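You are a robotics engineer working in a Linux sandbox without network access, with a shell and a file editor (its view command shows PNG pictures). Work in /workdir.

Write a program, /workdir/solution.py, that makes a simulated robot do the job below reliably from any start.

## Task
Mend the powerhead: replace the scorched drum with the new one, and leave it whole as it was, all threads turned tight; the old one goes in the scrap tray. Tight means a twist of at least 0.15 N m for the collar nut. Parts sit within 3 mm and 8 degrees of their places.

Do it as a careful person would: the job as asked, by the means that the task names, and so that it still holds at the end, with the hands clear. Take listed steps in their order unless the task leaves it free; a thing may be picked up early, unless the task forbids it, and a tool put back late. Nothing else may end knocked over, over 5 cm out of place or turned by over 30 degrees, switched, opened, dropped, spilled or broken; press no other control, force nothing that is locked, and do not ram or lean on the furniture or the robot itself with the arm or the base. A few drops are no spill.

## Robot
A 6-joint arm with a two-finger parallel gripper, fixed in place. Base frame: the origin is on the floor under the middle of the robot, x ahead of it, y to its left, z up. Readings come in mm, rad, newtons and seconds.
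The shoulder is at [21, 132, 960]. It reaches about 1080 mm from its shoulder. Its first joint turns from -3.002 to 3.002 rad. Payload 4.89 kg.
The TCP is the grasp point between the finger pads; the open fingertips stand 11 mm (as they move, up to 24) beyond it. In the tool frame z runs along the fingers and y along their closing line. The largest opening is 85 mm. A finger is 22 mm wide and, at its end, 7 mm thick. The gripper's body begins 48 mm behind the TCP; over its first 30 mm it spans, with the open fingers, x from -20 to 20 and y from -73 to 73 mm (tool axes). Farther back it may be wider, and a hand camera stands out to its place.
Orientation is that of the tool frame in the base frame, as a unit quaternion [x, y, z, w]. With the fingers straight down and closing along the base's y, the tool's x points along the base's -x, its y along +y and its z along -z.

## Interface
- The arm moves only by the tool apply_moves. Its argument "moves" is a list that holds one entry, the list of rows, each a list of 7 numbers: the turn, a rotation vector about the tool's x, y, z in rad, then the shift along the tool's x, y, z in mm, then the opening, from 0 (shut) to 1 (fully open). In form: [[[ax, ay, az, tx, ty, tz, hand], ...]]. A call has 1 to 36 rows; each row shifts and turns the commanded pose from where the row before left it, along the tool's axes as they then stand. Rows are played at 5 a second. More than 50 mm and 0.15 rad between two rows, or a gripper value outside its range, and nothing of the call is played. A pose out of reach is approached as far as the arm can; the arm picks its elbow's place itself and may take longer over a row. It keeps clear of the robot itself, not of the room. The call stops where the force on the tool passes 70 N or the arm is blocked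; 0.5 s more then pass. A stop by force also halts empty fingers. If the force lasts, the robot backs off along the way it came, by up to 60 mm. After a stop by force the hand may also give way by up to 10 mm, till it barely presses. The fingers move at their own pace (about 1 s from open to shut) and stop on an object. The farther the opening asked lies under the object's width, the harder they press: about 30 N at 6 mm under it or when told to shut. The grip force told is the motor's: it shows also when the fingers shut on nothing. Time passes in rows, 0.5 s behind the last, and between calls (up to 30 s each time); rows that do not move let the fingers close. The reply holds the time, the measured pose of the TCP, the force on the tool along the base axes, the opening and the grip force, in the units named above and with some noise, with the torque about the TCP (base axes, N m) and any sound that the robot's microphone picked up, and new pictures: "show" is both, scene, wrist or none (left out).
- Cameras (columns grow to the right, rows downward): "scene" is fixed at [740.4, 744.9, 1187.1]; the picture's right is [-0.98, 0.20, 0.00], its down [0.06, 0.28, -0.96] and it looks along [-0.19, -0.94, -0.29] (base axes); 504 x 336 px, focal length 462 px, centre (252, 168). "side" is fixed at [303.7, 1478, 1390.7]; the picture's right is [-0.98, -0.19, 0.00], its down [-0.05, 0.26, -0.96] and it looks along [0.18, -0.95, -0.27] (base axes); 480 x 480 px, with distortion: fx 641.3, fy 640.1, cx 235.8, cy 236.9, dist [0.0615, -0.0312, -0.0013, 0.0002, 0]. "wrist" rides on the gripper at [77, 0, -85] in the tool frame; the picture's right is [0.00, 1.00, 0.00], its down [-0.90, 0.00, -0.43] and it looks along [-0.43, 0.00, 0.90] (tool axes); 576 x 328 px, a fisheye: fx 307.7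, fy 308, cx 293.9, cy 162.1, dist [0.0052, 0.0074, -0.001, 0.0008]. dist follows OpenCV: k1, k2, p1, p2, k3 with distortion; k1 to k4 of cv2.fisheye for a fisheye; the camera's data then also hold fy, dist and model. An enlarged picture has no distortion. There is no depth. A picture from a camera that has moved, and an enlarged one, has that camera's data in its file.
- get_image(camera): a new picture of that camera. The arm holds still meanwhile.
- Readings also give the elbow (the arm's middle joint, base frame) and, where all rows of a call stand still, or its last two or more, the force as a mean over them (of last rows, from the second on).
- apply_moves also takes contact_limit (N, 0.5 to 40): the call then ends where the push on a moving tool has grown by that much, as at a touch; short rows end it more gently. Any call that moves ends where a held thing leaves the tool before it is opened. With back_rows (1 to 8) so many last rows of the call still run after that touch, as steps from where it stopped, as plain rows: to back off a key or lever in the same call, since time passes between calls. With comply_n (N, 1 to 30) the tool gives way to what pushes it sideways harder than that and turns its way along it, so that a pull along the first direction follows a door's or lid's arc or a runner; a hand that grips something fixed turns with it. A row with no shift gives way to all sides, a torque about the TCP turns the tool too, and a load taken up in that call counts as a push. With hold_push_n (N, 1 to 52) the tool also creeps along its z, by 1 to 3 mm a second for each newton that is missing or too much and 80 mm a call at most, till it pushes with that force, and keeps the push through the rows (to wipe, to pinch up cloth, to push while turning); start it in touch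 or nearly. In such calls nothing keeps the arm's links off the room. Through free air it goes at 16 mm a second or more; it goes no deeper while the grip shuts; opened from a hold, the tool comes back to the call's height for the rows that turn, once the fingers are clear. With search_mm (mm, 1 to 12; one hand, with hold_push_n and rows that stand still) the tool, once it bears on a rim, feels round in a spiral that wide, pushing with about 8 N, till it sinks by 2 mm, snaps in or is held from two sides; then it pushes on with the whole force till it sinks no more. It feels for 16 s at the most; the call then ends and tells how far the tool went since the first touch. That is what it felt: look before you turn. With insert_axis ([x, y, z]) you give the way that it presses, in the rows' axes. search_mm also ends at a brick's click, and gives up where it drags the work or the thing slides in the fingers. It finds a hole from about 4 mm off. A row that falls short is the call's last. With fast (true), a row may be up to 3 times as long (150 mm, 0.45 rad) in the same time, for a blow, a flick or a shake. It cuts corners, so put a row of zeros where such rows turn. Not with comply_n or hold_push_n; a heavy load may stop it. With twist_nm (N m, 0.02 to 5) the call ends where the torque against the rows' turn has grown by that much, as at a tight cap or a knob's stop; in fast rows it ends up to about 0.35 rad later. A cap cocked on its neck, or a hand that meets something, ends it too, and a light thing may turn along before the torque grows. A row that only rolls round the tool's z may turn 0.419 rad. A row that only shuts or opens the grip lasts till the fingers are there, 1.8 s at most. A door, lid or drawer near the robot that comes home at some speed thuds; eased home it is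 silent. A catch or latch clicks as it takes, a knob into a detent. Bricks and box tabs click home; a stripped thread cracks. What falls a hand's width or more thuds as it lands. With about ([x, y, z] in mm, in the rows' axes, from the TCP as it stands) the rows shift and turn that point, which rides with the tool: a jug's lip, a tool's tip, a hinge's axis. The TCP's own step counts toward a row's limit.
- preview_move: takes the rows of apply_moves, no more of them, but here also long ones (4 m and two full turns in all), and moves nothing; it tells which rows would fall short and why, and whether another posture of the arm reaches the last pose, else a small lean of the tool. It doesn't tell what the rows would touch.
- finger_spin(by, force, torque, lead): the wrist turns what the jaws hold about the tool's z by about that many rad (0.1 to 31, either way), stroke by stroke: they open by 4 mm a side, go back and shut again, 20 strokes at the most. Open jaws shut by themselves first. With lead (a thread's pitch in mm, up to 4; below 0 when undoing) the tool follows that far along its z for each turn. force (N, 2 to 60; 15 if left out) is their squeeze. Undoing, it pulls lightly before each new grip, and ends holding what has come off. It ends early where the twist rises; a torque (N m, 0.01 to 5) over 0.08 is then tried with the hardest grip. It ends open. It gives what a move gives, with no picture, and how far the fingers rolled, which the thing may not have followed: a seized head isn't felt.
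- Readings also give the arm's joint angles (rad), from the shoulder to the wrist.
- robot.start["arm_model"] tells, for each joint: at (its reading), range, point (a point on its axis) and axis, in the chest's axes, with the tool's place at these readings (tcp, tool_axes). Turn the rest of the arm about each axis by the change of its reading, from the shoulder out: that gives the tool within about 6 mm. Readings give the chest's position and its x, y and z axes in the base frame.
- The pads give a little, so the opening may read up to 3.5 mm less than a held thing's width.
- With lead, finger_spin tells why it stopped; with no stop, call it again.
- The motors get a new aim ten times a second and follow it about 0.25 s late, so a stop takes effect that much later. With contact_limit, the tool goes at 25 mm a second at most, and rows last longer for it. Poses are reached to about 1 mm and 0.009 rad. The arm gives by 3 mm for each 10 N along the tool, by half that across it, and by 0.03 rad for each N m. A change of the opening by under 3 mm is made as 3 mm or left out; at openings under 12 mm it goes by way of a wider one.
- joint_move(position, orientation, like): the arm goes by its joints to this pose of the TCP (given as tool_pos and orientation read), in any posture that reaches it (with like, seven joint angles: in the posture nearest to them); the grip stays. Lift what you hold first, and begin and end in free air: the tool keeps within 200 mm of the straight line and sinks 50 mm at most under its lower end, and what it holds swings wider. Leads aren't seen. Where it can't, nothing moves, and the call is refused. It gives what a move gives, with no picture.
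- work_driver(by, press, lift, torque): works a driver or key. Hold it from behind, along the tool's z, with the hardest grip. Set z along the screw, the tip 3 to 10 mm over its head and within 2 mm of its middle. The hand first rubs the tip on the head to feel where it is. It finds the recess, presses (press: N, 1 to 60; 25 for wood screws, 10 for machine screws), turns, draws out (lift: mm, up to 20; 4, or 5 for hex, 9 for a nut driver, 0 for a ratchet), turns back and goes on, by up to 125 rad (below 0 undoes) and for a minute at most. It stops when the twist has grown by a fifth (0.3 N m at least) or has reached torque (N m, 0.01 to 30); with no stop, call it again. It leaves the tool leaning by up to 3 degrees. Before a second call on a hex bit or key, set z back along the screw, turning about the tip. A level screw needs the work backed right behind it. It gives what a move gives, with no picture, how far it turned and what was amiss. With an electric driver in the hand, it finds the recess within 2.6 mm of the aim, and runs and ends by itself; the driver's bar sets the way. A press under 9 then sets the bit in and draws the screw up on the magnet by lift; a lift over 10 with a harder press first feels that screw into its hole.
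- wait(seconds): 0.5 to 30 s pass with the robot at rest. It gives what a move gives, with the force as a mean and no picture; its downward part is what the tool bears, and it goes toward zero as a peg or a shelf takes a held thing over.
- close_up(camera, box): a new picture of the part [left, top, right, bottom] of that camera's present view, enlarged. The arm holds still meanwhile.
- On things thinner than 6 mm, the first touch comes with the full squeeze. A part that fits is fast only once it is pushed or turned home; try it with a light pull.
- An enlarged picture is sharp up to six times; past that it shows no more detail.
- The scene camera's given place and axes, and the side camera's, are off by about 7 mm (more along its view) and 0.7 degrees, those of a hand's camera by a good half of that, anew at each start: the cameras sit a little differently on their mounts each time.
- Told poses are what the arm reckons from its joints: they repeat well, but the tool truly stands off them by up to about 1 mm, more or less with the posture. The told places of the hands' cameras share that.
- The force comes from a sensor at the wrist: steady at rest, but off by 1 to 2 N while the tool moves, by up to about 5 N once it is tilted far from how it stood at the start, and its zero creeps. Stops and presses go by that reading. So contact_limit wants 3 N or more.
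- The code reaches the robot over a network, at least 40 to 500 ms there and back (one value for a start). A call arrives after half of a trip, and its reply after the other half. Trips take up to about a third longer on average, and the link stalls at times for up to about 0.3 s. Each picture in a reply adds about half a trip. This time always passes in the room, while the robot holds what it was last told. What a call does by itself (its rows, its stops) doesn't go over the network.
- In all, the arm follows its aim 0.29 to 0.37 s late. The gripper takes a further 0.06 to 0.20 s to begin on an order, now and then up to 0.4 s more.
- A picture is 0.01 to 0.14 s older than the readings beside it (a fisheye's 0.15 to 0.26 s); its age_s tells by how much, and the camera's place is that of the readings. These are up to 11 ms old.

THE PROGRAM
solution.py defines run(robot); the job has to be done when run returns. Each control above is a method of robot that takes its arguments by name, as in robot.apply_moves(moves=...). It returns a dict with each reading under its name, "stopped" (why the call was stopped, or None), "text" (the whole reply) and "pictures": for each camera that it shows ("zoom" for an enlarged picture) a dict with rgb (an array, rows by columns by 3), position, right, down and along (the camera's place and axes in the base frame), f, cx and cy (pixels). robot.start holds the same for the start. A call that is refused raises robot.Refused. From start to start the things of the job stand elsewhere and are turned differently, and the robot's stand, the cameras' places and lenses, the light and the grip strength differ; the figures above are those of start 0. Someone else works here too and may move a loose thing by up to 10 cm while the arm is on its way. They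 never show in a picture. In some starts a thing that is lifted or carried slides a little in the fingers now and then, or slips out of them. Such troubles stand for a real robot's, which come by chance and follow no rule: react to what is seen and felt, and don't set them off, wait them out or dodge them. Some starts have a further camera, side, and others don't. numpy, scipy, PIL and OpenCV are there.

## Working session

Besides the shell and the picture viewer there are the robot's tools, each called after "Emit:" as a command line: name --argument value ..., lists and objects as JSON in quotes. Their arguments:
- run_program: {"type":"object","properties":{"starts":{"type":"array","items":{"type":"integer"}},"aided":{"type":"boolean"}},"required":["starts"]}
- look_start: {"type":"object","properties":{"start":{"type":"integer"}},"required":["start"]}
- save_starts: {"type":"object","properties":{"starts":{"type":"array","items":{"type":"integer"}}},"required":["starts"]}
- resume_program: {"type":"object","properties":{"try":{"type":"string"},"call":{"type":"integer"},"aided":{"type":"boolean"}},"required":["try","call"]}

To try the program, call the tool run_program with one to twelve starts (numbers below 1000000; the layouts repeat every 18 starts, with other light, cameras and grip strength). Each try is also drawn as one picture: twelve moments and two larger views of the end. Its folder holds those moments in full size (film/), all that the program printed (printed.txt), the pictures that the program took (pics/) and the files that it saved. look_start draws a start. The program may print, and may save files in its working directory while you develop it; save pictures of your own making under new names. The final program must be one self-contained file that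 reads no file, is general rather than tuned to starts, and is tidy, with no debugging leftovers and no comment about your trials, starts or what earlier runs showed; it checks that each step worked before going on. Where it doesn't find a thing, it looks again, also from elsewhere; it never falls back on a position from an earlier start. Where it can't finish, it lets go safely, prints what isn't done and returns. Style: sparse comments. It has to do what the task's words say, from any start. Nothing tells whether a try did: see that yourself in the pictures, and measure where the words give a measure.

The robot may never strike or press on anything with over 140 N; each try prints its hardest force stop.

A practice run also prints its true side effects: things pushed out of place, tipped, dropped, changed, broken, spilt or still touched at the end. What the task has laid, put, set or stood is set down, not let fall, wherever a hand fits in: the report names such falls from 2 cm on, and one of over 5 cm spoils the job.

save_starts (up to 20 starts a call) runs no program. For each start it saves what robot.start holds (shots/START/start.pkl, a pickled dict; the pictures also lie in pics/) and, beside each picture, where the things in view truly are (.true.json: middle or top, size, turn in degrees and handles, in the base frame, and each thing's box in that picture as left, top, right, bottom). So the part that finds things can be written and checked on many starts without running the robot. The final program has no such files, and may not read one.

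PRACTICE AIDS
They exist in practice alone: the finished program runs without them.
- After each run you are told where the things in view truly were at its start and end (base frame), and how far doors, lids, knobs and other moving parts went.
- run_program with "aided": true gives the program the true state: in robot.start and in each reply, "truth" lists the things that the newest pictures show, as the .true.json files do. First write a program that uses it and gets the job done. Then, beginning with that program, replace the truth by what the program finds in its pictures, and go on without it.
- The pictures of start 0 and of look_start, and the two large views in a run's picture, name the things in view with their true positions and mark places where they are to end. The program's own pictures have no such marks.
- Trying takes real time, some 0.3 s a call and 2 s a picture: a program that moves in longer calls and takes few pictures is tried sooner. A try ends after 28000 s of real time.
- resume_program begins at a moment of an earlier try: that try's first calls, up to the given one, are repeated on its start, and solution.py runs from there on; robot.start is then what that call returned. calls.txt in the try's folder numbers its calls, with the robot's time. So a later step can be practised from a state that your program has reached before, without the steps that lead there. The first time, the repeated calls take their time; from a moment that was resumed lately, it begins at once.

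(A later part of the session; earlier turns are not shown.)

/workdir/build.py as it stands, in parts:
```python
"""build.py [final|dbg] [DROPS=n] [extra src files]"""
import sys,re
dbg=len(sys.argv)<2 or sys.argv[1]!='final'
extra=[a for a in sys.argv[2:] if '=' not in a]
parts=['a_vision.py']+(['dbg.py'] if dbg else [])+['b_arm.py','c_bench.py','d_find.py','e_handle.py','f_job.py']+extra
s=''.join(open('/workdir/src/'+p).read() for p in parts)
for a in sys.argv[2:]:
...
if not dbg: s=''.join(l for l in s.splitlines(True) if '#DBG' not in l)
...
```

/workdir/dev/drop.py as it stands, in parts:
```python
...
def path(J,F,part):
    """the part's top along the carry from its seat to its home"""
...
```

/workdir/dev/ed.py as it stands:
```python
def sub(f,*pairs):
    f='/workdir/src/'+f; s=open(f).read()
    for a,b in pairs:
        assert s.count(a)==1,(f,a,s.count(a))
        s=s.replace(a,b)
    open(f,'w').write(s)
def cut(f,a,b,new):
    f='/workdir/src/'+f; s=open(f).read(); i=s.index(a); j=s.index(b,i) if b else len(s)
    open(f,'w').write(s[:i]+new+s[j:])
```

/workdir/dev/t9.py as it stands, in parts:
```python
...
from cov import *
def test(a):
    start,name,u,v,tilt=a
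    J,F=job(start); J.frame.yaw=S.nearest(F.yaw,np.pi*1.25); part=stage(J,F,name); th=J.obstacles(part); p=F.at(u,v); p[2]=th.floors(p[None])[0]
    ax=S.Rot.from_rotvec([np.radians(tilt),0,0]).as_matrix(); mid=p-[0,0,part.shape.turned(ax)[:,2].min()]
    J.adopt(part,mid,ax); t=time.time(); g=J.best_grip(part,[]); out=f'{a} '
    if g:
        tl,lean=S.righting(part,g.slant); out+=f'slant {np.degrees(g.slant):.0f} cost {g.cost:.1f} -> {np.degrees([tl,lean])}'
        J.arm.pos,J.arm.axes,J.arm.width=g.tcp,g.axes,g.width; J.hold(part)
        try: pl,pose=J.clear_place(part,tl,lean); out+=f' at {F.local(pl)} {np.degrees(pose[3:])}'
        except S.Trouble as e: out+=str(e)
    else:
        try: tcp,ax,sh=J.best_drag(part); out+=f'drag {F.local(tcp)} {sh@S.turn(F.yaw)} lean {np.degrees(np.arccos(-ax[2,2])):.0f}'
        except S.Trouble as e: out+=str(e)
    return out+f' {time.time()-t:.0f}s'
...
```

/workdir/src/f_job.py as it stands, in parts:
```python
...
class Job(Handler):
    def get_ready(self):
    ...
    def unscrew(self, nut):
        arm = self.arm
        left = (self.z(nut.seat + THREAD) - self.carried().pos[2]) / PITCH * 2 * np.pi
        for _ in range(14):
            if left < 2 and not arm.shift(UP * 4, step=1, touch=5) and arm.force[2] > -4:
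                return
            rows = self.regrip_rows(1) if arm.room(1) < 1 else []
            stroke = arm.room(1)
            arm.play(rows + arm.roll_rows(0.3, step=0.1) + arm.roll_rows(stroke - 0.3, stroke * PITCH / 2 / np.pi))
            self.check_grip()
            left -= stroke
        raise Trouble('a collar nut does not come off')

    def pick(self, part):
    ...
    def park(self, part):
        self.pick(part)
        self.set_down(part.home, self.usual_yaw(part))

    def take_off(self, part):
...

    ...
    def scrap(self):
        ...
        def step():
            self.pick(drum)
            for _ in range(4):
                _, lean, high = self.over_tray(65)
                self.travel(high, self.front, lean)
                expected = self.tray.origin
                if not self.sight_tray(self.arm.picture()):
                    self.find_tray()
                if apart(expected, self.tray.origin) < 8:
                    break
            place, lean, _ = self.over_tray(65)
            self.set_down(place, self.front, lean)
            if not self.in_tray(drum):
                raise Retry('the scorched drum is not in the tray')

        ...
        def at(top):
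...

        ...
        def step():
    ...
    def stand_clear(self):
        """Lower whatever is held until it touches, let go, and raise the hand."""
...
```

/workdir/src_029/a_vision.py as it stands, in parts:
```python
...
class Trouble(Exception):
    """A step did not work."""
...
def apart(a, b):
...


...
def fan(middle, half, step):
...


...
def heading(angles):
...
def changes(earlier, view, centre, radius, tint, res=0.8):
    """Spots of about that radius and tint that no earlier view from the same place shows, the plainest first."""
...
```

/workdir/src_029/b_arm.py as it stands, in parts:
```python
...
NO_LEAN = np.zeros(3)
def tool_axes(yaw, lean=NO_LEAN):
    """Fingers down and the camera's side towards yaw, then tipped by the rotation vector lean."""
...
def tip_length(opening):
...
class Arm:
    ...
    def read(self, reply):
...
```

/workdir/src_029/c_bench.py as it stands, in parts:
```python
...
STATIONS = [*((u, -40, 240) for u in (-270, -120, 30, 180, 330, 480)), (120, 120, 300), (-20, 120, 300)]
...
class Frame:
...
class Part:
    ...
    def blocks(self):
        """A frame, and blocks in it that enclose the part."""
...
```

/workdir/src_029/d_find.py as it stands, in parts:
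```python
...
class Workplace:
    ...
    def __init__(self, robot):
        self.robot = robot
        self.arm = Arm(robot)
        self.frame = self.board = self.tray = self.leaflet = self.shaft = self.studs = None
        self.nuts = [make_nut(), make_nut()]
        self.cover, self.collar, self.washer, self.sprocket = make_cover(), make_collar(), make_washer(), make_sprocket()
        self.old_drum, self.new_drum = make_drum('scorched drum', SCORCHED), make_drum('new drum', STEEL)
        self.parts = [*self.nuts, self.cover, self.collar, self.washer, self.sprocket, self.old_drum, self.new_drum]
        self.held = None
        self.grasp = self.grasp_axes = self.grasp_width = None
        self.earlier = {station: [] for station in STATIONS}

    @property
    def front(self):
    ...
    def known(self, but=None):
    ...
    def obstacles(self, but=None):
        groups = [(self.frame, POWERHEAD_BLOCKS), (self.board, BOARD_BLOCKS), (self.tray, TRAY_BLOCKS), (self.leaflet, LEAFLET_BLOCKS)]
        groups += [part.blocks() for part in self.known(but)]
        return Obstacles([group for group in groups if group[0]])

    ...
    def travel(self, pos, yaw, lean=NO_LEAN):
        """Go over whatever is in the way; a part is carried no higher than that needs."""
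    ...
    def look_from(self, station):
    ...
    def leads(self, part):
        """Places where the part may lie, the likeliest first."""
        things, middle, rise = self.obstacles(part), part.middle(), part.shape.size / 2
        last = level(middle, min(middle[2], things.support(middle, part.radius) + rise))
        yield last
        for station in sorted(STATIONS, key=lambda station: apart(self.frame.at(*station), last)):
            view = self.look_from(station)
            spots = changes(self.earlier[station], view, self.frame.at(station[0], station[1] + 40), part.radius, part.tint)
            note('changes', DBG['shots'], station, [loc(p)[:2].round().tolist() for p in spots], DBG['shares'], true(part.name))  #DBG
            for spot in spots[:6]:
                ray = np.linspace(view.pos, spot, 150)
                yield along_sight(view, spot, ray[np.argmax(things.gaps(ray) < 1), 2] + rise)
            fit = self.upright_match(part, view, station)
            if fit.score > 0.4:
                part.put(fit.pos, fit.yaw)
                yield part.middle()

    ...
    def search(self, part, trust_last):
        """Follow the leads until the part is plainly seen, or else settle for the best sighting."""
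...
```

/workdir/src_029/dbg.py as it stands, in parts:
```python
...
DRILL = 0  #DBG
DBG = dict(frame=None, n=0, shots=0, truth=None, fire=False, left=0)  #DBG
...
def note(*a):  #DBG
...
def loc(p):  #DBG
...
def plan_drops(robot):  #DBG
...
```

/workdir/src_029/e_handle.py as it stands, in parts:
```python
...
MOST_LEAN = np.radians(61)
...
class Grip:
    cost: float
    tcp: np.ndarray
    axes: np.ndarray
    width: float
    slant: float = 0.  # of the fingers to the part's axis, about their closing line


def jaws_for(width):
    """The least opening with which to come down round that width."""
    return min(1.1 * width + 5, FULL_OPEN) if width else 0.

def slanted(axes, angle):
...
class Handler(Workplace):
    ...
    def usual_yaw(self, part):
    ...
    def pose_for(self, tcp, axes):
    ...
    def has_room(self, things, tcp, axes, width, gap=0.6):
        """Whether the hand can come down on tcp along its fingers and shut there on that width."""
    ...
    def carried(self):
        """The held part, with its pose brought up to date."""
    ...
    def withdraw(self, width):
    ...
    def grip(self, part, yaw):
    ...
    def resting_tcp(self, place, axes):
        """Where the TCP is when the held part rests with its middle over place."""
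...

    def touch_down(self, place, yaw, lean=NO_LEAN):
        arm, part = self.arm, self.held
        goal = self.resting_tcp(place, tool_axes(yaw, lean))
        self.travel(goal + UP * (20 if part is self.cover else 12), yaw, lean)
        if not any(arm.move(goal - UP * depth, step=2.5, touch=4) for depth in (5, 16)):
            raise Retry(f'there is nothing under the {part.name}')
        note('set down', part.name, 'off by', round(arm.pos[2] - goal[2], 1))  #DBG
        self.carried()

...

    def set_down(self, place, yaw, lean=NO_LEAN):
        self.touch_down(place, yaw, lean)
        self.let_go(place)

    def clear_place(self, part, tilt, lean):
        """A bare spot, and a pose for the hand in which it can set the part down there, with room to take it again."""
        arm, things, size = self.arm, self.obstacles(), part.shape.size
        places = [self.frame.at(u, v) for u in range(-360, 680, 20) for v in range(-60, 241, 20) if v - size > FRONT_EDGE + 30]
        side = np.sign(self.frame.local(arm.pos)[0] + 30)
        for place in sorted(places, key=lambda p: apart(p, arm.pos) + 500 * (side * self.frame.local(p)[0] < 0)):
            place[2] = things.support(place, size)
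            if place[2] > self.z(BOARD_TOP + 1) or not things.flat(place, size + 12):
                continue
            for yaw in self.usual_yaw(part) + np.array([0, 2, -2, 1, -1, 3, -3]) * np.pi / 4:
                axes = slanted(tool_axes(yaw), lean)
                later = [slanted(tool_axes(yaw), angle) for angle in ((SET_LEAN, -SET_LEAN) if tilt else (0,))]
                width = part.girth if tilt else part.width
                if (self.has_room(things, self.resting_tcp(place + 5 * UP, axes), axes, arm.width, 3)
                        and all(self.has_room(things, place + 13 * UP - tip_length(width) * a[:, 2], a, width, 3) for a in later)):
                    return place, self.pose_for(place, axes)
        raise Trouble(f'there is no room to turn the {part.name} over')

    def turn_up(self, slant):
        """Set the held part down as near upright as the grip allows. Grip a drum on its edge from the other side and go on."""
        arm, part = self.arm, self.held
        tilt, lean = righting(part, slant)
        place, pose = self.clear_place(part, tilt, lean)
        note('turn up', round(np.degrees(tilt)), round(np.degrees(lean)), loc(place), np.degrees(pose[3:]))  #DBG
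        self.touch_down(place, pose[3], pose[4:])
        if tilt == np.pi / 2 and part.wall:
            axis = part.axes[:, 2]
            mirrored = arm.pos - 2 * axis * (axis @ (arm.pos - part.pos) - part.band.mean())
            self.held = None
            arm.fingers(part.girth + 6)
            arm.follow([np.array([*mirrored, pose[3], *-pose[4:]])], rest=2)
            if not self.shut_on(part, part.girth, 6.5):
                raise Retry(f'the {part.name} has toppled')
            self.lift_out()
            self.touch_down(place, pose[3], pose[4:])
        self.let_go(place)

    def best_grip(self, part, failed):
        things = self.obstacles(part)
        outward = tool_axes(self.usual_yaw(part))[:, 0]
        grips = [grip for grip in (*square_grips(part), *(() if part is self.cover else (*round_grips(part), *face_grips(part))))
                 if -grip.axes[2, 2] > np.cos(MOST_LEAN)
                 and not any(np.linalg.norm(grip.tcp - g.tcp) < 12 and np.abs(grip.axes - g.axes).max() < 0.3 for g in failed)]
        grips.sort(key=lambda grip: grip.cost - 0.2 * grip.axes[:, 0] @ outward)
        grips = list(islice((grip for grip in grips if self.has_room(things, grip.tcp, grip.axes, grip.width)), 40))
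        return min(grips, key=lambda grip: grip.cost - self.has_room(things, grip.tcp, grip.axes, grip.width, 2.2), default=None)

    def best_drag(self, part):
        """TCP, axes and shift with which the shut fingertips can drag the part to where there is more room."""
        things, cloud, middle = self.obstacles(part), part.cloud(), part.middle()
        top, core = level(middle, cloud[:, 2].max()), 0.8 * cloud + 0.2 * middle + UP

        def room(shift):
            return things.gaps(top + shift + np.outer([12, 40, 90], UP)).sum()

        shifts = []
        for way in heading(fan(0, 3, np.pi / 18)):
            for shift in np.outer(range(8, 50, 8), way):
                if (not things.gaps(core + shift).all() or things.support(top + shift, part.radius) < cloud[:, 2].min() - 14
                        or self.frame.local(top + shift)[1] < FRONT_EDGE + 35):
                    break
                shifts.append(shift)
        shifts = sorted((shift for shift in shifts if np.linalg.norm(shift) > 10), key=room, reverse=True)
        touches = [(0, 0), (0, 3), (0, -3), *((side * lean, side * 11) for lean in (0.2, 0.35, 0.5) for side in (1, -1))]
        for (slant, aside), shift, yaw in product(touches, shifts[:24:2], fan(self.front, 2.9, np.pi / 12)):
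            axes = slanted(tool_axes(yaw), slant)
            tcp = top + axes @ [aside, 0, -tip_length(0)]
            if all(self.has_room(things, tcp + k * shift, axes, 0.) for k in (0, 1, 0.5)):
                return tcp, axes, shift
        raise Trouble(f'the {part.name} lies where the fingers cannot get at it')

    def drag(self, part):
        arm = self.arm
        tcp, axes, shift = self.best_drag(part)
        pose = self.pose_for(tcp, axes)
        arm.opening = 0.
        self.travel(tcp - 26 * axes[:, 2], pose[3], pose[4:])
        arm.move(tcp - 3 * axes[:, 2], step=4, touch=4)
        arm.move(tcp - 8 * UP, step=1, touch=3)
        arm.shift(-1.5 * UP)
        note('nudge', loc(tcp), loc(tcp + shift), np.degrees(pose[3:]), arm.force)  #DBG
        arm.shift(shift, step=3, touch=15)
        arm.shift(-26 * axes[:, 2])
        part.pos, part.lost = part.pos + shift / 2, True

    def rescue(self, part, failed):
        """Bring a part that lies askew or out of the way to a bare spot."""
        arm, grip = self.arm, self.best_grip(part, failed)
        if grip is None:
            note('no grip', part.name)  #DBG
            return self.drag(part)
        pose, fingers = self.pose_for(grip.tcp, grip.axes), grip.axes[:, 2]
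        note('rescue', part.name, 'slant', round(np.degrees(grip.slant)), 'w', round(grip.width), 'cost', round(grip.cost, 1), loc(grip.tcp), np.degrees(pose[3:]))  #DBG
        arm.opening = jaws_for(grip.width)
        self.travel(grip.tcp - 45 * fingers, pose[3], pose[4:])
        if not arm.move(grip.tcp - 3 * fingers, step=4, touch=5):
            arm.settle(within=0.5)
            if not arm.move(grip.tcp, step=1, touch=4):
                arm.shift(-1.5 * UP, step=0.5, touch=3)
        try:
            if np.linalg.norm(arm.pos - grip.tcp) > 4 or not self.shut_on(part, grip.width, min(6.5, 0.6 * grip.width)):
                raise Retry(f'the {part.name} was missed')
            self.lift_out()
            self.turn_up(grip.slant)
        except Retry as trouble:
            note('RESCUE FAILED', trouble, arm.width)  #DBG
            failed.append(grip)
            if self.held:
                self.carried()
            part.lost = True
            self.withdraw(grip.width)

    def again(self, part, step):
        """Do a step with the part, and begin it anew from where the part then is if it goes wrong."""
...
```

```bash
cd /workdir && python3 - <<'E'
import sys; sys.path.insert(0,'dev')
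from ed import *
sub('d_find.py',("""        self.earlier = {station: [] for station in STATIONS}
""","""        self.earlier = {station: [] for station in STATIONS}
        self.felt = []  # blocks where something unseen was touched
"""),
("""        groups += [part.blocks() for part in self.known(but)]
""","""        groups += [part.blocks() for part in self.known(but)] + ([] if but else self.felt)
"""),
("""        for station in sorted(STATIONS, key=lambda station: apart(self.frame.at(*station), last)):
            view = self.look_from(station)
            spots = changes(self.earlier[station], view, self.frame.at(station[0], station[1] + 40), part.radius, part.tint)
""","""        look_from = lru_cache(None)(self.look_from)
        for surveys, station in product((2, 1), sorted(STATIONS, key=lambda station: apart(self.frame.at(*station), last))):
            view = look_from(station)
            spots = changes(self.earlier[station][:surveys], view, self.frame.at(station[0], station[1] + 40), part.radius, part.tint)
"""))
sub('e_handle.py',("""    def touch_down(self, place, yaw, lean=NO_LEAN):
        arm, part = self.arm, self.held
""","""    def touch_down(self, place, yaw, lean=NO_LEAN):
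        \"\"\"Lower the held part until it rests; tells how much too early that was.\"\"\"
        arm, part = self.arm, self.held
"""),
("""        self.carried()

    def let_go(""","""        self.carried()
        return arm.pos[2] - goal[2]

    def let_go("""),
("""    def set_down(self, place, yaw, lean=NO_LEAN):
        self.touch_down(place, yaw, lean)
        self.let_go(place)

""",""),
("""        raise Trouble(f'there is no room to turn the {part.name} over')

""","""        raise Trouble(f'there is no room to set the {part.name} down')

    def land(self, place, pose, tilt=0., lean=0.):
        \"\"\"Bring the held part to rest there, or on another spot if something lies in the way.\"\"\"
        part, before = self.held, 0.
        for _ in range(5):
            early = self.touch_down(place, pose[3], pose[4:])
            if early < 3 or abs(early - before) < 1.5:
                return place, pose
            before = early
            self.felt.append((Frame(place, 0.), [(0, 0, 0, 0, 0, early + 3, part.radius + 15)]))
            place, pose = self.clear_place(part, tilt, lean)
        raise Trouble(f'no bare spot was found for the {part.name}')

"""),
("""        place, pose = self.clear_place(part, tilt, lean)
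        note('turn up', round(np.degrees(tilt)), round(np.degrees(lean)), loc(place), np.degrees(pose[3:]))  #DBG
        self.touch_down(place, pose[3], pose[4:])
""","""        note('turn up', round(np.degrees(tilt)), round(np.degrees(lean)))  #DBG
        place, pose = self.land(*self.clear_place(part, tilt, lean), tilt, lean)
"""),
("""                 if -grip.axes[2, 2] > np.cos(MOST_LEAN)
                 and not any(np.linalg.norm(grip.tcp - g.tcp) < 12 and np.abs(grip.axes - g.axes).max() < 0.3 for g in failed)]
""","""                 if -grip.axes[2, 2] > np.cos(MOST_LEAN) and not grip.among(failed, 12)]
"""),
("""    slant: float = 0.  # of the fingers to the part's axis, about their closing line
""","""    slant: float = 0.  # of the fingers to the part's axis, about their closing line

    def among(self, others, within):
        return any(np.linalg.norm(self.tcp - g.tcp) < within and np.abs(self.axes - g.axes).max() < 0.3 and self.width == g.width
                   for g in others)
"""),
("""    def best_drag(self, part):
        \"\"\"TCP, axes and shift with which the shut fingertips can drag the part to where there is more room.\"\"\"
""","""    def best_drag(self, part, failed):
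        \"\"\"Where to set the shut fingertips on the part, and the shift that drags it to where there is more room.\"\"\"
"""),
("""            return self.drag(part)
""","""            return self.drag(part, failed)
"""),
("""    def drag(self, part):
        arm = self.arm
        tcp, axes, shift = self.best_drag(part)
        pose = self.pose_for(tcp, axes)
""","""    def drag(self, part, failed):
        arm = self.arm
        touch, shift = self.best_drag(part, failed)
        tcp, axes, pose = touch.tcp, touch.axes, self.pose_for(touch.tcp, touch.axes)
        failed.append(touch)
"""))
cut('e_handle.py',"        touches = [(0, 0), (0, 3)","        raise Trouble(f'the {part.name} lies where","""        stances = [(0, x, y) for x, y in ((0, 0), (3, 0), (-3, 0), (0, 5), (0, -5), (6, 0), (-6, 0), *product((5, -5), (6, -6)))]
        stances += [(side * slant, side * 11, 0) for slant in (0.2, 0.35, 0.5) for side in (1, -1)]
        for gap, (slant, x, y) in product((2.5, 1.5, 0.6), stances):
            hands = (slanted(tool_axes(yaw), slant) for yaw in fan(self.front, 2.9, np.pi / 12))
            touches = (Grip(0., top + axes @ [x, y, -tip_length(0)], axes, 0.) for axes in hands)
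            touches = [t for t in touches if not t.among(failed, 4) and self.has_room(things, t.tcp, t.axes, 0., gap)]
            for shift, touch in product(shifts[:24:2], touches):
                if all(self.has_room(things, touch.tcp + k * shift, touch.axes, 0., gap) for k in (1, 0.5)):
                    return touch, shift
""")
sub('f_job.py',("""        self.set_down(part.home, self.usual_yaw(part))
""","""        place, _ = self.land(part.home, self.pose_for(part.home, tool_axes(self.usual_yaw(part))))
        self.let_go(place)
"""),
("""            self.set_down(place, self.front, lean)
""","""            self.touch_down(place, self.front, lean)
            self.let_go(place)
"""))
E
sed -i 's/job.set_down(part.home, job.usual_yaw(part))/job.park(part)/' src/z_drill.txt
sed -i 's/try: tcp,ax,sh=J.best_drag(part);/try: tt,sh=J.best_drag(part,[]); tcp,ax=tt.tcp,tt.axes;/' dev/t9.py
grep -n "def best_drag" -A32 src/e_handle.py | tail -18; cat dev/cov.py; python3 build.py dbg
```

```text
295-        shifts = sorted((shift for shift in shifts if np.linalg.norm(shift) > 10), key=room, reverse=True)
296-        stances = [(0, x, y) for x, y in ((0, 0), (3, 0), (-3, 0), (0, 5), (0, -5), (6, 0), (-6, 0), *product((5, -5), (6, -6)))]
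297-        stances += [(side * slant, side * 11, 0) for slant in (0.2, 0.35, 0.5) for side in (1, -1)]
298-        for gap, (slant, x, y) in product((2.5, 1.5, 0.6), stances):
299-            hands = (slanted(tool_axes(yaw), slant) for yaw in fan(self.front, 2.9, np.pi / 12))
300-            touches = (Grip(0., top + axes @ [x, y, -tip_length(0)], axes, 0.) for axes in hands)
301-            touches = [t for t in touches if not t.among(failed, 4) and self.has_room(things, t.tcp, t.axes, 0., gap)]
302-            for shift, touch in product(shifts[:24:2], touches):
303-                if all(self.has_room(things, touch.tcp + k * shift, touch.axes, 0., gap) for k in (1, 0.5)):
304-                    return touch, shift
305-        raise Trouble(f'the {part.name} lies where the fingers cannot get at it')
306-
307-    def drag(self, part, failed):
308-        arm = self.arm
309-        touch, shift = self.best_drag(part, failed)
310-        tcp, axes, pose = touch.tcp, touch.axes, self.pose_for(touch.tcp, touch.axes)
311-        failed.append(touch)
312-        arm.opening = 0.
import sys,time; sys.path.insert(0,'/workdir/dev')
from ds import *
from multiprocessing import Pool
def job(start='12'):
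    st=pickle.load(open(f'shots/{start}/start.pkl','rb'))
    class R: start=st; Refused=Exception
    J=S.Job(R); F,_=calib(f'runs/020_start{start}'); J.frame=F
    J.board=S.Frame(F.at(280,-15),F.yaw); J.tray=S.Frame(F.at(-225,89),F.yaw); J.leaflet=S.Frame(F.at(83,130),F.yaw-0.1)
    J.new_drum.put(F.at(-250,-40,27.5),0)
    return J,F
def stage(J,F,name):
    order=['nut','cover','collar','washer','sprocket','old_drum']; k=order.index(name)
    home=dict(cover=(550,25,40),collar=(335,-40,21),washer=(335,12,15.5),sprocket=(277,8,19))
    J.nuts[0].put(F.at(77,0,145) if k==0 else F.at(405,30,13),0); J.nuts[1].put(F.at(405,-30,13),0)
    for i,n in enumerate(order[1:],1):
        p=getattr(J,n); p.put(F.at(*(home[n] if i<k else S.BLOCK if n=='cover' else (0,0,p.seat))),F.yaw)
    return J.nuts[1] if k==0 else getattr(J,name)
def rest(J,F,part,rng,us,vs):
    th=J.obstacles(part)
    while True:
        kind=rng.choice(['up','down','side'],p=[.5,.25,.25] if part.height>9.5 else [.55,.4,.05])
        ax=S.turn(rng.uniform(0,7))@S.Rot.from_rotvec([dict(up=0,down=np.pi,side=np.pi/2)[kind],0,0]).as_matrix()@S.turn(rng.uniform(0,7))
        if part.reversible and ax[2,2]<0: ax=ax*[1,-1,-1]
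        p=F.at(rng.uniform(*us),rng.uniform(*vs)); p[2]=th.floors(p[None])[0]
        c=part.shape.turned(ax); mid=p-[0,0,c[:,2].min()]
        if th.gaps(mid+c+[0,0,.3]).min()>0 and th.support(p,3)==p[2] and th.floors((mid+part.shape.inside@ax.T)).max()<=p[2]:
            part.pos,part.axes=mid-ax@part.shape.middle,ax; return kind,F.local(mid)
def one(a):
    name,seed=a; J,F=job(); part=stage(J,F,name); rng=np.random.default_rng(seed)
    kind,l=rest(J,F,part,rng,(-260,60) if name=='old_drum' else (60 if name=='nut' else 0,260),(-60,70)); t=time.time()
    g=J.best_grip(part,[])
    return name,kind,l,g and (round(np.degrees(g.slant)),round(np.degrees(np.arccos(-g.axes[2,2]))),round(g.cost,1)),time.time()-t
if __name__=='__main__':
    with Pool(2) as p: R=p.map(one,[(n,s) for n in sys.argv[2:] for s in range(int(sys.argv[1]))],1)
    for n in sys.argv[2:]:
        r=[x for x in R if x[0]==n]; print(n,sum(x[3] is not None for x in r),'/',len(r),'t max',round(max(x[4] for x in r)),'fail:',[(str(x[1]),*x[2].round().astype(int).tolist()) for x in r if x[3] is None])
1782 lines
```

```bash
cd /workdir && cat > src/z_crev.txt <<'E'


def run(robot):
    """practice: let collar and washer fall beside the drum, and recover"""
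    job = Job(robot)
    DBG['job'] = job; plan_drops(robot)
    job.get_ready()
    rng, arm = DBG['rng'], job.arm
    for part in (job.nuts[1], job.nuts[0], job.cover):
        job.take_off(part)
    for part, rounds in zip((job.collar, job.washer), DRILL):
        try:
            for k in range(rounds):
                angle = rng.choice([0.7, 0.55, 0.3, 0., -0.4, 0.7, 2.4]) + rng.uniform(-0.1, 0.1)
                note('===== crevice', part.name, round(angle, 2))
                job.again(part, lambda: job.pick(part))
                place = job.frame.at(*(heading([angle])[0, :2] * rng.uniform(43, 48)), 122)
                job.travel(job.resting_tcp(place, tool_axes(job.front)), job.front)
                job.carried().lost = True
                job.withdraw(part.width)
                job.again(part, lambda: job.park(part))
                note('RECOVERED')
        except Trouble as trouble:
            note('STOP', trouble)
            if job.held: job.withdraw(job.arm.width)
            part.lost = False
    job.stand_clear()
E
sed -i 's/J.frame.yaw=S.nearest(F.yaw,np.pi\*1.25);/J.frame.yaw=S.nearest(F.yaw,np.pi*1.25);/' dev/t9.py
time python3 dev/t9.py "[('12','collar',u,v,0) for u,v in ((33,28),(38,30),(48,30),(44,20),(46,0),(44,-15),(36,25),(-33,29),(-35,27))]+[('12','collar',44,20,90),('12','collar',40,28,90)]"
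```

```text
('12', 'collar', 33, 28, 0) drag [ 34.5  25.4 119.8] [  9.2 -13.1   0. ] lean 0 5s
('12', 'collar', 38, 30, 0) drag [ 38.6  27.9 122.1] [  4.1 -15.5   0. ] lean 20 5s
('12', 'collar', 48, 30, 0) drag [ 48.   31.8 122.2] [ -1.4 -15.9   0. ] lean 29 5s
('12', 'collar', 44, 20, 0) drag [ 41.   25.2 119.8] [  4.1 -15.5   0. ] lean 0 9s
('12', 'collar', 46, 0, 0) slant 0 cost -2.5 -> [0. 0.] at [200.  60.   0.] [225.1   0.   -0.    0. ] 6s
('12', 'collar', 44, -15, 0) drag [ 44.  -15.  119.8] [  4.1 -47.8   0. ] lean 0 6s
('12', 'collar', 36, 25, 0) drag [ 36.   25.  119.8] [  6.7 -14.5   0. ] lean 0 6s
('12', 'collar', -33, 29, 0) the retaining collar lies where the fingers cannot get at it 5s
('12', 'collar', -35, 27, 0) the retaining collar lies where the fingers cannot get at it 5s
('12', 'collar', 44, 20, 90) drag [ 42.9  18.1 129. ] [-11.3  11.3   0. ] lean 20 3s
('12', 'collar', 40, 28, 90) drag [ 42.2  28.  129. ] [  2.  -23.9   0. ] lean 20 3s
real	0m31.017s
user	0m59.561s
sys	0m0.445s
```

```bash
cd /workdir && python3 - <<'E'
import sys; sys.path.insert(0,'dev')
from ed import *
sub('e_handle.py',("""        stances = [(0, x, y) for x, y in ((0, 0), (3, 0), (-3, 0), (0, 5), (0, -5), (6, 0), (-6, 0), *product((5, -5), (6, -6)))]
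""","""        stances = sorted(product([0], (0, 4, -4, 8, -8, 11, -11), (0, 3, -3, 6, -6)), key=np.linalg.norm)
"""))
E
python3 build.py dbg; time python3 dev/t9.py "[('12','collar',u,v,0) for u,v in ((33,28),(31,30.5),(38,30),(48,30),(44,20),(44,-15),(36,25),(-33,29))]+[('12','collar',44,20,90),('12','collar',40,28,90)]"
```

```text
1782 lines
('12', 'collar', 33, 28, 0) drag [ 35.   24.5 119.8] [  9.2 -13.1   0. ] lean 0 7s
('12', 'collar', 31, 30.5, 0) drag [ 34.   25.3 121.5] [  9.2 -13.1   0. ] lean 11 8s
('12', 'collar', 38, 30, 0) drag [ 38.6  27.9 122.1] [  4.1 -15.5   0. ] lean 20 5s
('12', 'collar', 48, 30, 0) drag [ 48.   31.8 122.2] [ -1.4 -15.9   0. ] lean 29 7s
('12', 'collar', 44, 20, 0) drag [ 37.4  25.4 119.8] [  6.7 -14.5   0. ] lean 0 12s
('12', 'collar', 44, -15, 0) drag [ 44.  -15.  119.8] [  4.1 -47.8   0. ] lean 0 6s
('12', 'collar', 36, 25, 0) drag [ 36.   25.  119.8] [  6.7 -14.5   0. ] lean 0 8s
('12', 'collar', -33, 29, 0) the retaining collar lies where the fingers cannot get at it 5s
('12', 'collar', 44, 20, 90) drag [ 42.9  18.1 129. ] [-11.3  11.3   0. ] lean 20 4s
('12', 'collar', 40, 28, 90) drag [ 42.2  28.  129. ] [  2.  -23.9   0. ] lean 20 4s
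real	0m34.271s
user	1m6.336s
sys	0m0.346s
```

```bash
cd /workdir && python3 build.py dbg z_crev.txt "DRILL=(5,3)"
```

```text
1809 lines
```

Emit:
run_program --starts '[36,38,41,44]' --aided true

```text
start 36: the program ran to its end; ended at 1004 s after 449 calls; force stops 0; side effects: none; picture: runs/030_start36/film.png
truly, at the start (base frame, mm): new drum middle [746.0, -3.0, 734.0], turned 161.0 degrees; clutch cover middle [586.0, -241.0, 846.0], turned -135.0 degrees; collar nut middle [564.0, -263.0, 859.0], turned -135.0 degrees; collar nut middle [530.0, -297.0, 859.0], turned -135.0 degrees; scorched drum middle [619.0, -209.0, 821.0], turned -135.0 degrees; scrap tray top [841.0, -113.0, 724.0], turned -135.0 degrees; scrap tray middle [841.0, -113.0, 734.0], turned -135.0 degrees; clutch leaflet middle [730.0, -444.0, 853.0], turned -129.0 degrees
truly, at the end (base frame, mm): new drum middle [746.0, -3.0, 734.0], turned 161.0 degrees; rim sprocket middle [619.0, -208.0, 829.0], turned -164.0 degrees; cup washer middle [356.0, -519.0, 723.0], turned -109.0 degrees; clutch cover middle [245.0, -618.0, 740.0], turned -135.0 degrees; retaining collar middle [617.0, -252.0, 810.0], turned -134.0 degrees; collar nut middle [353.0, -416.0, 736.0], turned 164.0 degrees; collar nut middle [313.0, -475.0, 726.0], turned 165.0 degrees; scorched drum middle [619.0, -208.0, 821.0], turned -164.0 degrees; scrap tray top [841.0, -113.0, 724.0], turned -135.0 degrees; clutch parts board middle [410.0, -396.0, 729.0], turned -135.0 degrees; clutch leaflet middle [730.0, -444.0, 853.0], turned -129.0 degrees

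start 38: the program ran to its end; ended at 593 s after 280 calls; force stops 0; side effects: clutch side washer on the floor; picture: runs/030_start38/film.png
truly, at the start (base frame, mm): new drum middle [843.0, -69.0, 734.0], turned 47.0 degrees; rim sprocket middle [690.0, -279.0, 829.0], turned -135.0 degrees; clutch cover middle [657.0, -312.0, 846.0], turned -135.0 degrees; collar nut middle [635.0, -334.0, 859.0], turned -135.0 degrees; collar nut middle [601.0, -367.0, 859.0], turned -135.0 degrees; scorched drum middle [690.0, -279.0, 821.0], turned -135.0 degrees; scrap tray top [912.0, -183.0, 724.0], turned -135.0 degrees
truly, at the end (base frame, mm): new drum middle [843.0, -69.0, 734.0], turned 47.0 degrees; rim sprocket middle [689.0, -279.0, 829.0], turned -163.0 degrees; clutch cover middle [317.0, -690.0, 740.0], turned -135.0 degrees; retaining collar middle [690.0, -322.0, 810.0], turned -136.0 degrees; collar nut middle [424.0, -486.0, 736.0], turned 165.0 degrees; collar nut middle [384.0, -547.0, 726.0], turned 164.0 degrees; scorched drum middle [689.0, -279.0, 821.0], turned -163.0 degrees; scrap tray top [912.0, -183.0, 724.0], turned -135.0 degrees; clutch parts board middle [481.0, -467.0, 729.0], turned -135.0 degrees

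start 41: the program ran to its end; ended at 605 s after 239 calls; force stops 0; side effects: none; picture: runs/030_start41/film.png
truly, at the start (base frame, mm): new drum middle [793.0, -188.0, 734.0], turned 53.0 degrees; clutch cover middle [551.0, -488.0, 846.0], turned -135.0 degrees; collar nut middle [529.0, -510.0, 859.0], turned -135.0 degrees; collar nut middle [495.0, -544.0, 859.0], turned -135.0 degrees; scorched drum middle [584.0, -456.0, 821.0], turned -135.0 degrees; scrap tray top [806.0, -360.0, 724.0], turned -135.0 degrees
truly, at the end (base frame, mm): new drum middle [793.0, -188.0, 734.0], turned 53.0 degrees; rim sprocket middle [584.0, -456.0, 829.0], turned -135.0 degrees; cup washer middle [573.0, -503.0, 816.0], turned -110.0 degrees; clutch cover middle [440.0, -824.0, 740.0], turned -135.0 degrees; collar nut middle [316.0, -663.0, 736.0], turned 164.0 degrees; collar nut middle [277.0, -725.0, 726.0], turned 165.0 degrees; scorched drum middle [584.0, -456.0, 821.0], turned -135.0 degrees; scrap tray top [806.0, -360.0, 724.0], turned -135.0 degrees; clutch parts board middle [375.0, -643.0, 729.0], turned -135.0 degrees

start 44: the program ran to its end; ended at 3353 s after 1900 calls; force stops 0; side effects: none; picture: runs/030_start44/film.png
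truly, at the start (base frame, mm): new drum middle [715.0, -110.0, 734.0], turned 159.0 degrees; rim sprocket middle [619.0, -279.0, 829.0], turned -135.0 degrees; clutch cover middle [586.0, -312.0, 846.0], turned -135.0 degrees; collar nut middle [564.0, -334.0, 859.0], turned -135.0 degrees; collar nut middle [530.0, -367.0, 859.0], turned -135.0 degrees; scorched drum middle [619.0, -279.0, 821.0], turned -135.0 degrees; scrap tray top [842.0, -184.0, 724.0], turned -135.0 degrees; clutch parts board middle [410.0, -467.0, 729.0], turned -135.0 degrees; clutch leaflet middle [713.0, -486.0, 853.0], turned -136.0 degrees
truly, at the end (base frame, mm): new drum middle [715.0, -110.0, 734.0], turned 159.0 degrees; rim sprocket middle [619.0, -279.0, 829.0], turned -130.0 degrees; cup washer middle [603.0, -325.0, 808.0], turned -35.0 degrees; clutch cover middle [252.0, -705.0, 740.0], turned -135.0 degrees; retaining collar middle [656.0, -266.0, 813.0], turned 101.0 degrees; collar nut middle [352.0, -487.0, 736.0], turned 165.0 degrees; collar nut middle [314.0, -547.0, 726.0], turned 164.0 degrees; scorched drum middle [619.0, -279.0, 821.0], turned -130.0 degrees; scrap tray top [842.0, -184.0, 724.0], turned -135.0 degrees; clutch leaflet middle [713.0, -486.0, 853.0], turned -136.0 degrees; clutch parts board middle [410.0, -467.0, 729.0], turned -135.0 degrees; scrap tray middle [842.0, -184.0, 734.0], turned -135.0 degrees
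```

```bash
cd /workdir; python3 dev/dr.py 030 36 38 41 44
```

```text
##### 36
L109 crevice retaining collar 0.56  insp#32(33,29,90 t2/0 e1 s0.64) NOGRIP NUDGE insp#36(33,29,89 t1/0 e1 s0.83) NOGRIP NUDGE insp#39(33,29,89 t2/0 e1 s0.68) NOGRIP NUDGE insp#42(34,27,90 t1/0 e1 s0.80) NOGRIP STOP the retaining collar lies where the fingers cannot get at it 
L167 crevice cup washer 2.31  insp#47(-30,35,107 t8/5 e2 s1.23) R14 U0/14 RECOVERED 
L222 crevice cup washer 0.31  insp#54(46,9,95 t141/141 e2 s0.78) NOGRIP NUDGE insp#57(46,8,96 t140/140 e2 s0.86) NOGRIP NUDGE insp#60(46,8,96 t141/141 e1 s0.89) insp#63(46,8,96 t141/141 e1 s0.84) R-165 FAIL(missed 38.0) insp#66(46,9,95 t141/141 e2 s0.94) NOGRIP NUDGE insp#69(46,8,96 t139/138 e1 s0.90) insp#72(46,8,96 t139/138 e1 s0.88) NOGRIP NUDGE insp#75(46,7,96 t136/136 e1 s0.84) NOGRIP NUDGE insp#78(46,7,96 t138/138 e1 s0.64) NOGRIP NUDGE .....insp#104(46,6,95 t142/142 e2 s0.80) insp#107(46,6,95 t142/142 e2 s0.84) R-105 U0/-45 insp#110(209,81,2 t4/0 e1 s1.35) RECOVERED 
L415 crevice cup washer 0.26  insp#117(46,12,106 t3/1 e2 s1.52) R-14 U0/-14 RECOVERED 
##### 38
L108 crevice retaining collar 0.79  insp#32(30,31,90 t1/0 e1 s0.82) NOGRIP NUDGE insp#35(30,31,90 t1/0 e1 s0.76) NOGRIP NUDGE insp#38(30,31,90 t0/0 e0 s0.73) NOGRIP STOP the retaining collar lies where the fingers cannot get at it 
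L153 crevice cup washer 2.37  insp#43(-32,32,108 t7/5 e1 s1.36) R0 U0/0 RECOVERED 
L203 crevice cup washer 0.72  insp#50(35,28,108 t5/4 e1 s1.56) RECOVERED 
L237 crevice cup washer -0.49  insp#57(43,-23,87 t2/0 e1 s1.09) NOGRIP NUDGE STOP the cup washer was not found 
##### 41
L104 crevice retaining collar 0.22  insp#32(46,9,90 t2/0 e1 s1.12) NOGRIP NUDGE insp#35(45,18,90 t2/0 e1 s1.08) NOGRIP NUDGE insp#38(47,12,90 t2/0 e1 s1.18) NOGRIP NUDGE insp#41(46,21,91 t1/0 e1 s1.11) NOGRIP NUDGE insp#44(48,13,91 t1/0 e1 s1.20) NOGRIP NUDGE insp#47(48,15,90 t1/0 e1 s1.14) NOGRIP NUDGE insp#50(48,23,90 t1/0 e1 s1.24) NOGRIP STOP the retaining collar lies where the fingers cannot get at it 
L196 crevice cup washer 0.68  STOP the cup washer was not found 
##### 44
L109 crevice retaining collar 2.34  R-60 FAIL(missed 0.0) ..............................insp#221(-456,206,12 t90/90 e468 s0.62) ...insp#233(-454,238,13 t90/90 e480 s0.61) R-45 FAIL(missed 0.0) ..............................insp#333(-460,234,13 t90/90 e483 s0.51) insp#336(-497,225,7 t90/90 e513 s0.57) R-60 FAIL(missed 0.0) R-60 FAIL(missed 0.0) ..............................insp#653(-453,174,24 t90/90 e451 s0.65) insp#656(-456,203,15 t90/90 e466 s0.58) R-90 FAIL(missed 24.5) STOP the retaining collar was not found 
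L1513 crevice cup washer -0.03  insp#856(42,-5,98 t52/52 e1 s1.19) R-30 U0/-30 RECOVERED 
L1562 crevice cup washer 0.74  insp#863(32,28,108 t2/3 e0 s1.53) RECOVERED 
L1595 crevice cup washer 0.27  insp#870(45,12,96 t35/35 e1 s1.03) NOGRIP NUDGE insp#873(44,21,88 t8/0 e1 s0.88) NOGRIP STOP the cup washer lies where the fingers cannot get at it 
```

```bash
cd /workdir && python3 - <<'E'
import glob,re
for f in sorted(glob.glob('runs/*/log.txt')):
    L=open(f).read().splitlines(); step=''; holds=0
    for i,l in enumerate(L):
        if l.startswith('====='): step=l[6:]
        if l.startswith('hold'): h=i
        if l.startswith('  [') and ('left the' in l or 'the thing' in l or 'what it held' in l or ('stopped in' in l and 'force' not in l and 'torque' not in l and 'twist' not in l)) and 'FORCED' not in l:
            m=re.search(r'\[(\d+)\] (\S+) .*?p=\[(.*?)\]',l)
            prev=[x for x in L[max(0,i-6):i] if x.startswith('  [')][-1]
            mp=re.search(r'\[(\d+)\] (\S+) .*?p=\[(.*?)\]',prev)
            nxt=[x for x in L[i:i+60] if x.startswith('inspect') and 'T[' in x][:1]
            T=re.findall(r'T\[(.*?)\] y\S+ (t\d+)',nxt[0]) if nxt else ''
            print(f[5:-8],step[:28],'|',m[2],[round(float(x)) for x in m[3].split()],'from',[round(float(x)) for x in mp[3].split()],int(m[1])-int(mp[1]),'s',[([round(float(x)) for x in a.split()],t) for a,t in T])
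E
```

```text
Traceback (most recent call last):
  File "<stdin>", line 13, in <module>
TypeError: 'NoneType' object is not subscriptable
```

```bash
cd /workdir && cat runs/02*/log.txt | grep '^  \[' | grep -v FORCED | grep -o "w=[0-9.]* .*" | cut -d' ' -f2- | sed 's/[0-9]\+/N/g' | sort | uniq -c | sort -rn | head -12; python3 - <<'E'
import glob,re
for f in sorted(glob.glob('runs/*/log.txt')):
    L=open(f).read().splitlines(); step=''
    for i,l in enumerate(L):
        if l.startswith('====='): step=l[6:]
        if l.startswith('RETRY') and ('slipped' in l or 'not in the fingers' in l):
            tr=[x for x in L[max(0,i-6):i] if x.startswith('  [')]
            if 'FORCED' in tr[-1] or 'FORCED' in tr[-2]: continue
            ms=[re.search(r'\[(\d+)\] (\S+) .*?p=\[(.*?)\]',x) for x in tr[-2:]]
            if not all(ms): continue
            mp,m=ms
            nxt=[x for x in L[i:i+60] if x.startswith('inspect') and 'T[' in x][:1]
            T=re.findall(r'T\[(.*?)\] y\S+ (t\d+)',nxt[0]) if nxt else ''
            print(f[5:-8],step[:24],'|',m[2][:14],[round(float(x)) for x in m[3].split()],'from',[round(float(x)) for x in mp[3].split()],int(m[1])-int(mp[1]),'s',[([round(float(x)) for x in a.split()],t) for a,t in T])
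E
```

```text
   1144 f=[ N.N  N.N -N.N] tz=N.N w=N.N  
   1020 f=[-N.N -N.N  N.N] tz=N.N w=N.N  
    990 f=[-N.N -N.N -N.N] tz=N.N w=N.N  
    928 f=[N.N N.N N.N] tz=N.N w=N.N  
    923 f=[ N.N -N.N -N.N] tz=N.N w=N.N  
    830 f=[ N.N -N.N  N.N] tz=N.N w=N.N  
    705 f=[-N.N  N.N  N.N] tz=N.N w=N.N  
    685 f=[-N.N  N.N -N.N] tz=N.N w=N.N  
    665 f=[-N.N -N.N -N.N] tz=-N.N w=N.N  
    489 f=[-N.N -N.N  N.N] tz=-N.N w=N.N  
    472 f=[-N.N  N.N -N.N] tz=-N.N w=N.N  
    472 f=[-N.N  N.N  N.N] tz=-N.N w=N.N  
020_start12 fit the new drum | travel<bring_o [-117, -18, 158] from [-233, -35, 47] 2 s [([-245, -58, 15], 't180')]
020_start15 tighten the inner collar | travel<bring_o [257, 16, 68] from [405, 30, 32] 2 s [([332, 23, 16], 't0'), ([404, -31, 6], 't0')]
020_start16 take off the cup washer | travel<set_dow [223, 8, 95] from [0, -1, 156] 3 s [([200, 8, 13], 't0')]
020_start4 put the scorched drum in | travel<step [-118, 42, 150] from [0, 0, 174] 2 s [([58, 108, 15], 't168')]
020_start5 tighten the inner collar | travel<bring_o [226, 17, 119] from [468, 43, 32] 3 s [([253, 21, 21], 't26'), ([406, -32, 6], 't0')]
020_start7 tighten the outer collar | travel<bring_o [250, -14, 83] from [406, -30, 32] 3 s [([77, 0, 139], 't0'), ([294, -19, 16], 't0')]
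020_start9 undo the inner collar nu | travel<set_dow [295, 18, 58] from [77, 0, 177] 3 s [([260, 9, 16], 't0'), ([405, -31, 6], 't0')]
021_start3 fit the new drum | travel<bring_o [-52, -24, 182] from [-196, -84, 76] 2 s [([-298, -37, 14], 't0')]
022_start4 undo the inner collar nu | travel<touch_d [156, 6, 184] from [77, 0, 177] 2 s [([109, 3, 139], 't0'), ([405, -30, 6], 't0')]
023_start2 drill collar nut 0 | travel<touch_d [340, 1, 50] from [220, 59, 32] 2 s [([77, 0, 139], 't0'), ([300, 22, 16], 't0')]
023_start2 drill rim sprocket 1 | travel<touch_d [276, 8, 47] from [280, 1, 40] 1 s [([277, 10, 14], 't0')]
023_start8 drill cup washer 0 | travel<touch_d [336, 13, 46] from [261, 10, 46] 4 s [([333, 13, 13], 't0')]
023_start9 drill collar nut 0 | roll_to<pick [77, 0, 178] from [76, 0, 177] 2 s [([77, 0, 146], 't0'), ([406, -30, 6], 't0')]
026_start13 drill collar nut 0 | travel<touch_d [336, -40, 50] from [280, -1, 42] 2 s [([332, -39, 16], 't0'), ([406, -24, 6], 't0')]
026_start13 drill cup washer 0 | travel<touch_d [198, 17, 143] from [106, 9, 174] 2 s [([176, -52, 11], 't147')]
026_start3 drill retaining collar 1 | travel<touch_d [231, 8, 59] from [185, 6, 45] 2 s [([205, 6, 15], 't0')]
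028_start16 drill collar nut 0 | roll_to<pick [77, 0, 177] from [77, 0, 177] 1 s [([77, 1, 146], 't0'), ([406, -24, 6], 't0')]
028_start16 drill clutch cover 1 | lift_out<pick [422, 119, 101] from [422, 119, 52] 3 s [([441, 119, 20], 't0')]
028_start16 drill clutch cover 2 | lift_out<pick [538, 25, 70] from [538, 25, 51] 3 s [([557, 28, 20], 't0')]
028_start16 drill clutch cover 2 | lift_out<pick [423, 121, 105] from [423, 121, 51] 4 s [([441, 120, 20], 't0')]
028_start16 drill clutch cover 2 | lift_out<pick [422, 120, 300] from [422, 120, 232] 3 s [([441, 120, 20], 't0')]
029_start23 undo the inner collar nu | travel<touch_d [207, -21, 148] from [77, 0, 177] 3 s [([208, -35, 21], 't101'), ([405, -26, 6], 't0')]
029_start23 take off the rim sprocke | travel<touch_d [244, 7, 75] from [1, 0, 154] 4 s [([220, 6, 22], 't0')]
029_start23 fit the rim sprocket | travel<bring_o [192, 5, 167] from [278, 7, 39] 3 s [([182, 6, 10], 't17')]
029_start23 tighten the outer collar | travel<bring_o [249, -13, 79] from [405, -28, 32] 2 s [([76, 0, 139], 't0'), ([312, -17, 16], 't0')]
029_start26 undo the inner collar nu | travel<touch_d [186, -18, 175] from [78, 0, 177] 1 s [([180, -23, 6], 't0'), ([406, -27, 6], 't0')]
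029_start32 tighten the outer collar | travel<bring_o [256, -12, 71] from [405, -27, 32] 2 s [([77, 0, 138], 't0'), ([329, -21, 15], 't0')]
```

```bash
cd /workdir && python3 dev/dr.py 028 16 | grep cover | cut -c1-700; grep -n "422. *1[12][0-9]\.[0-9]* *300\|lift_out" runs/028_start16/log.txt | grep "p=\[4[12]" | cut -c1-200
```

```text
L294 drill clutch cover 0  RETRY(ed out of the fingers [344.3 14.3 86.5] ) insp#92(284,10,28 t6/5 e1 s0.72) insp#95(284,10,28 t6/5 e1 s0.94) R0 U0/0 RECOVERED 
L349 drill clutch cover 1  RETRY(ed out of the fingers [247.3 11.1 155.3] ) insp#102(337,14,30 t3/4 e1 s0.71) insp#105(337,14,30 t4/4 e1 s0.88) R0 U0/0 RETRY(ed out of the fingers [421.8 119.1 101.3] ) insp#110(441,117,21 t3/0 e2 s1.07) RECOVERED 
L418 drill clutch cover 2  RETRY(ed out of the fingers [538. 25.4 70.2] ) insp#117(556,27,20 t4/0 e1 s1.04) RETRY(ed out of the fingers [416.9 19.4 85.6] ) insp#122(338,14,31 t4/4 e1 s0.76) insp#125(338,14,30 t4/4 e1 s0.89) R0 U0/0 RETRY(ed out of the fingers [422.7 120.7 105.1] ) insp#130(440,118,21 t3/0 e2 s1.06) RETRY(ed out of the fingers [422.3 119.6 299.9] ) insp#135(441,118,21 t3/0 e2 s1.06) RECOVERED 
341:  [743] lift_out<pick n=69 [12.0] p=[420.7 120.3 231.8] d=[ -0.1  -0.1 163.4] yaw=225 f=[-0.2  0.5 -2.3] tz=-0.04 w=25.9  
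342:  [749] lift_out<pick n=69 [12.0] p=[419.7 118.2 340.3] d=[ 0.9  2.  54.9] yaw=225 f=[ 0.2  0.4 -2.1] tz=-0.02 w=25.9  {'out of reach, approached as far as the arm can': 'row 23 (row 23: joint 3 a
395:  [837] lift_out<pick n=69 [12.0] p=[421.8 119.1 101.3] d=[  0.5   0.3 293.9] yaw=225 f=[-0.8  0.6  0.4] tz=-0.03 w=0.0 stopped in row 10: the held thing left the tool; 
410:  [871] lift_out<pick n=69 [12.0] p=[422.8 118.5 231.9] d=[  0.2  -0.3 163.3] yaw=225 f=[-1.   0.5 -2.4] tz=-0.03 w=25.9  
411:  [876] lift_out<pick n=69 [12.0] p=[422.7 116.5 340.7] d=[ 0.3  1.7 54.5] yaw=225 f=[-0.1  0.2 -2. ] tz=-0.02 w=25.9  {'out of reach, approached as far as the arm can': 'row 23 (row 23: joint 3 a
483:  [1004] lift_out<pick n=69 [12.0] p=[422.7 120.7 105.1] d=[  0.2   0.3 290.1] yaw=225 f=[-0.2 -0.1 -0.3] tz=-0.04 w=0.0 stopped in row 11: the held thing left the tool; 
497:  [1036] lift_out<pick n=69 [12.0] p=[421.5 120.2 232.5] d=[  0.2  -0.2 162.7] yaw=222 f=[-0.7  0.3 -2.4] tz=-0.02 w=25.9  
498:  [1039] lift_out<pick n=69 [12.0] p=[422.3 119.6 299.9] d=[-0.6  0.4 95.3] yaw=222 f=[-0.3  0.2 -0.5] tz=-0.03 w=0.0 stopped in row 14: the held thing left the tool; {'heard': 'thud'}
513:  [1073] lift_out<pick n=69 [12.0] p=[422.4 120.6 231.5] d=[  0.1  -0.2 163.7] yaw=223 f=[ 0.3  0.3 -2.8] tz=-0.03 w=25.9  
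514:  [1078] lift_out<pick n=69 [12.0] p=[421.1 119.  335.5] d=[ 1.4  1.4 59.7] yaw=223 f=[-0.4 -0.3 -3.1] tz=-0.03 w=25.9  {'out of reach, approached as far as the arm can': 'row 22 (row 22: joint 3 
```

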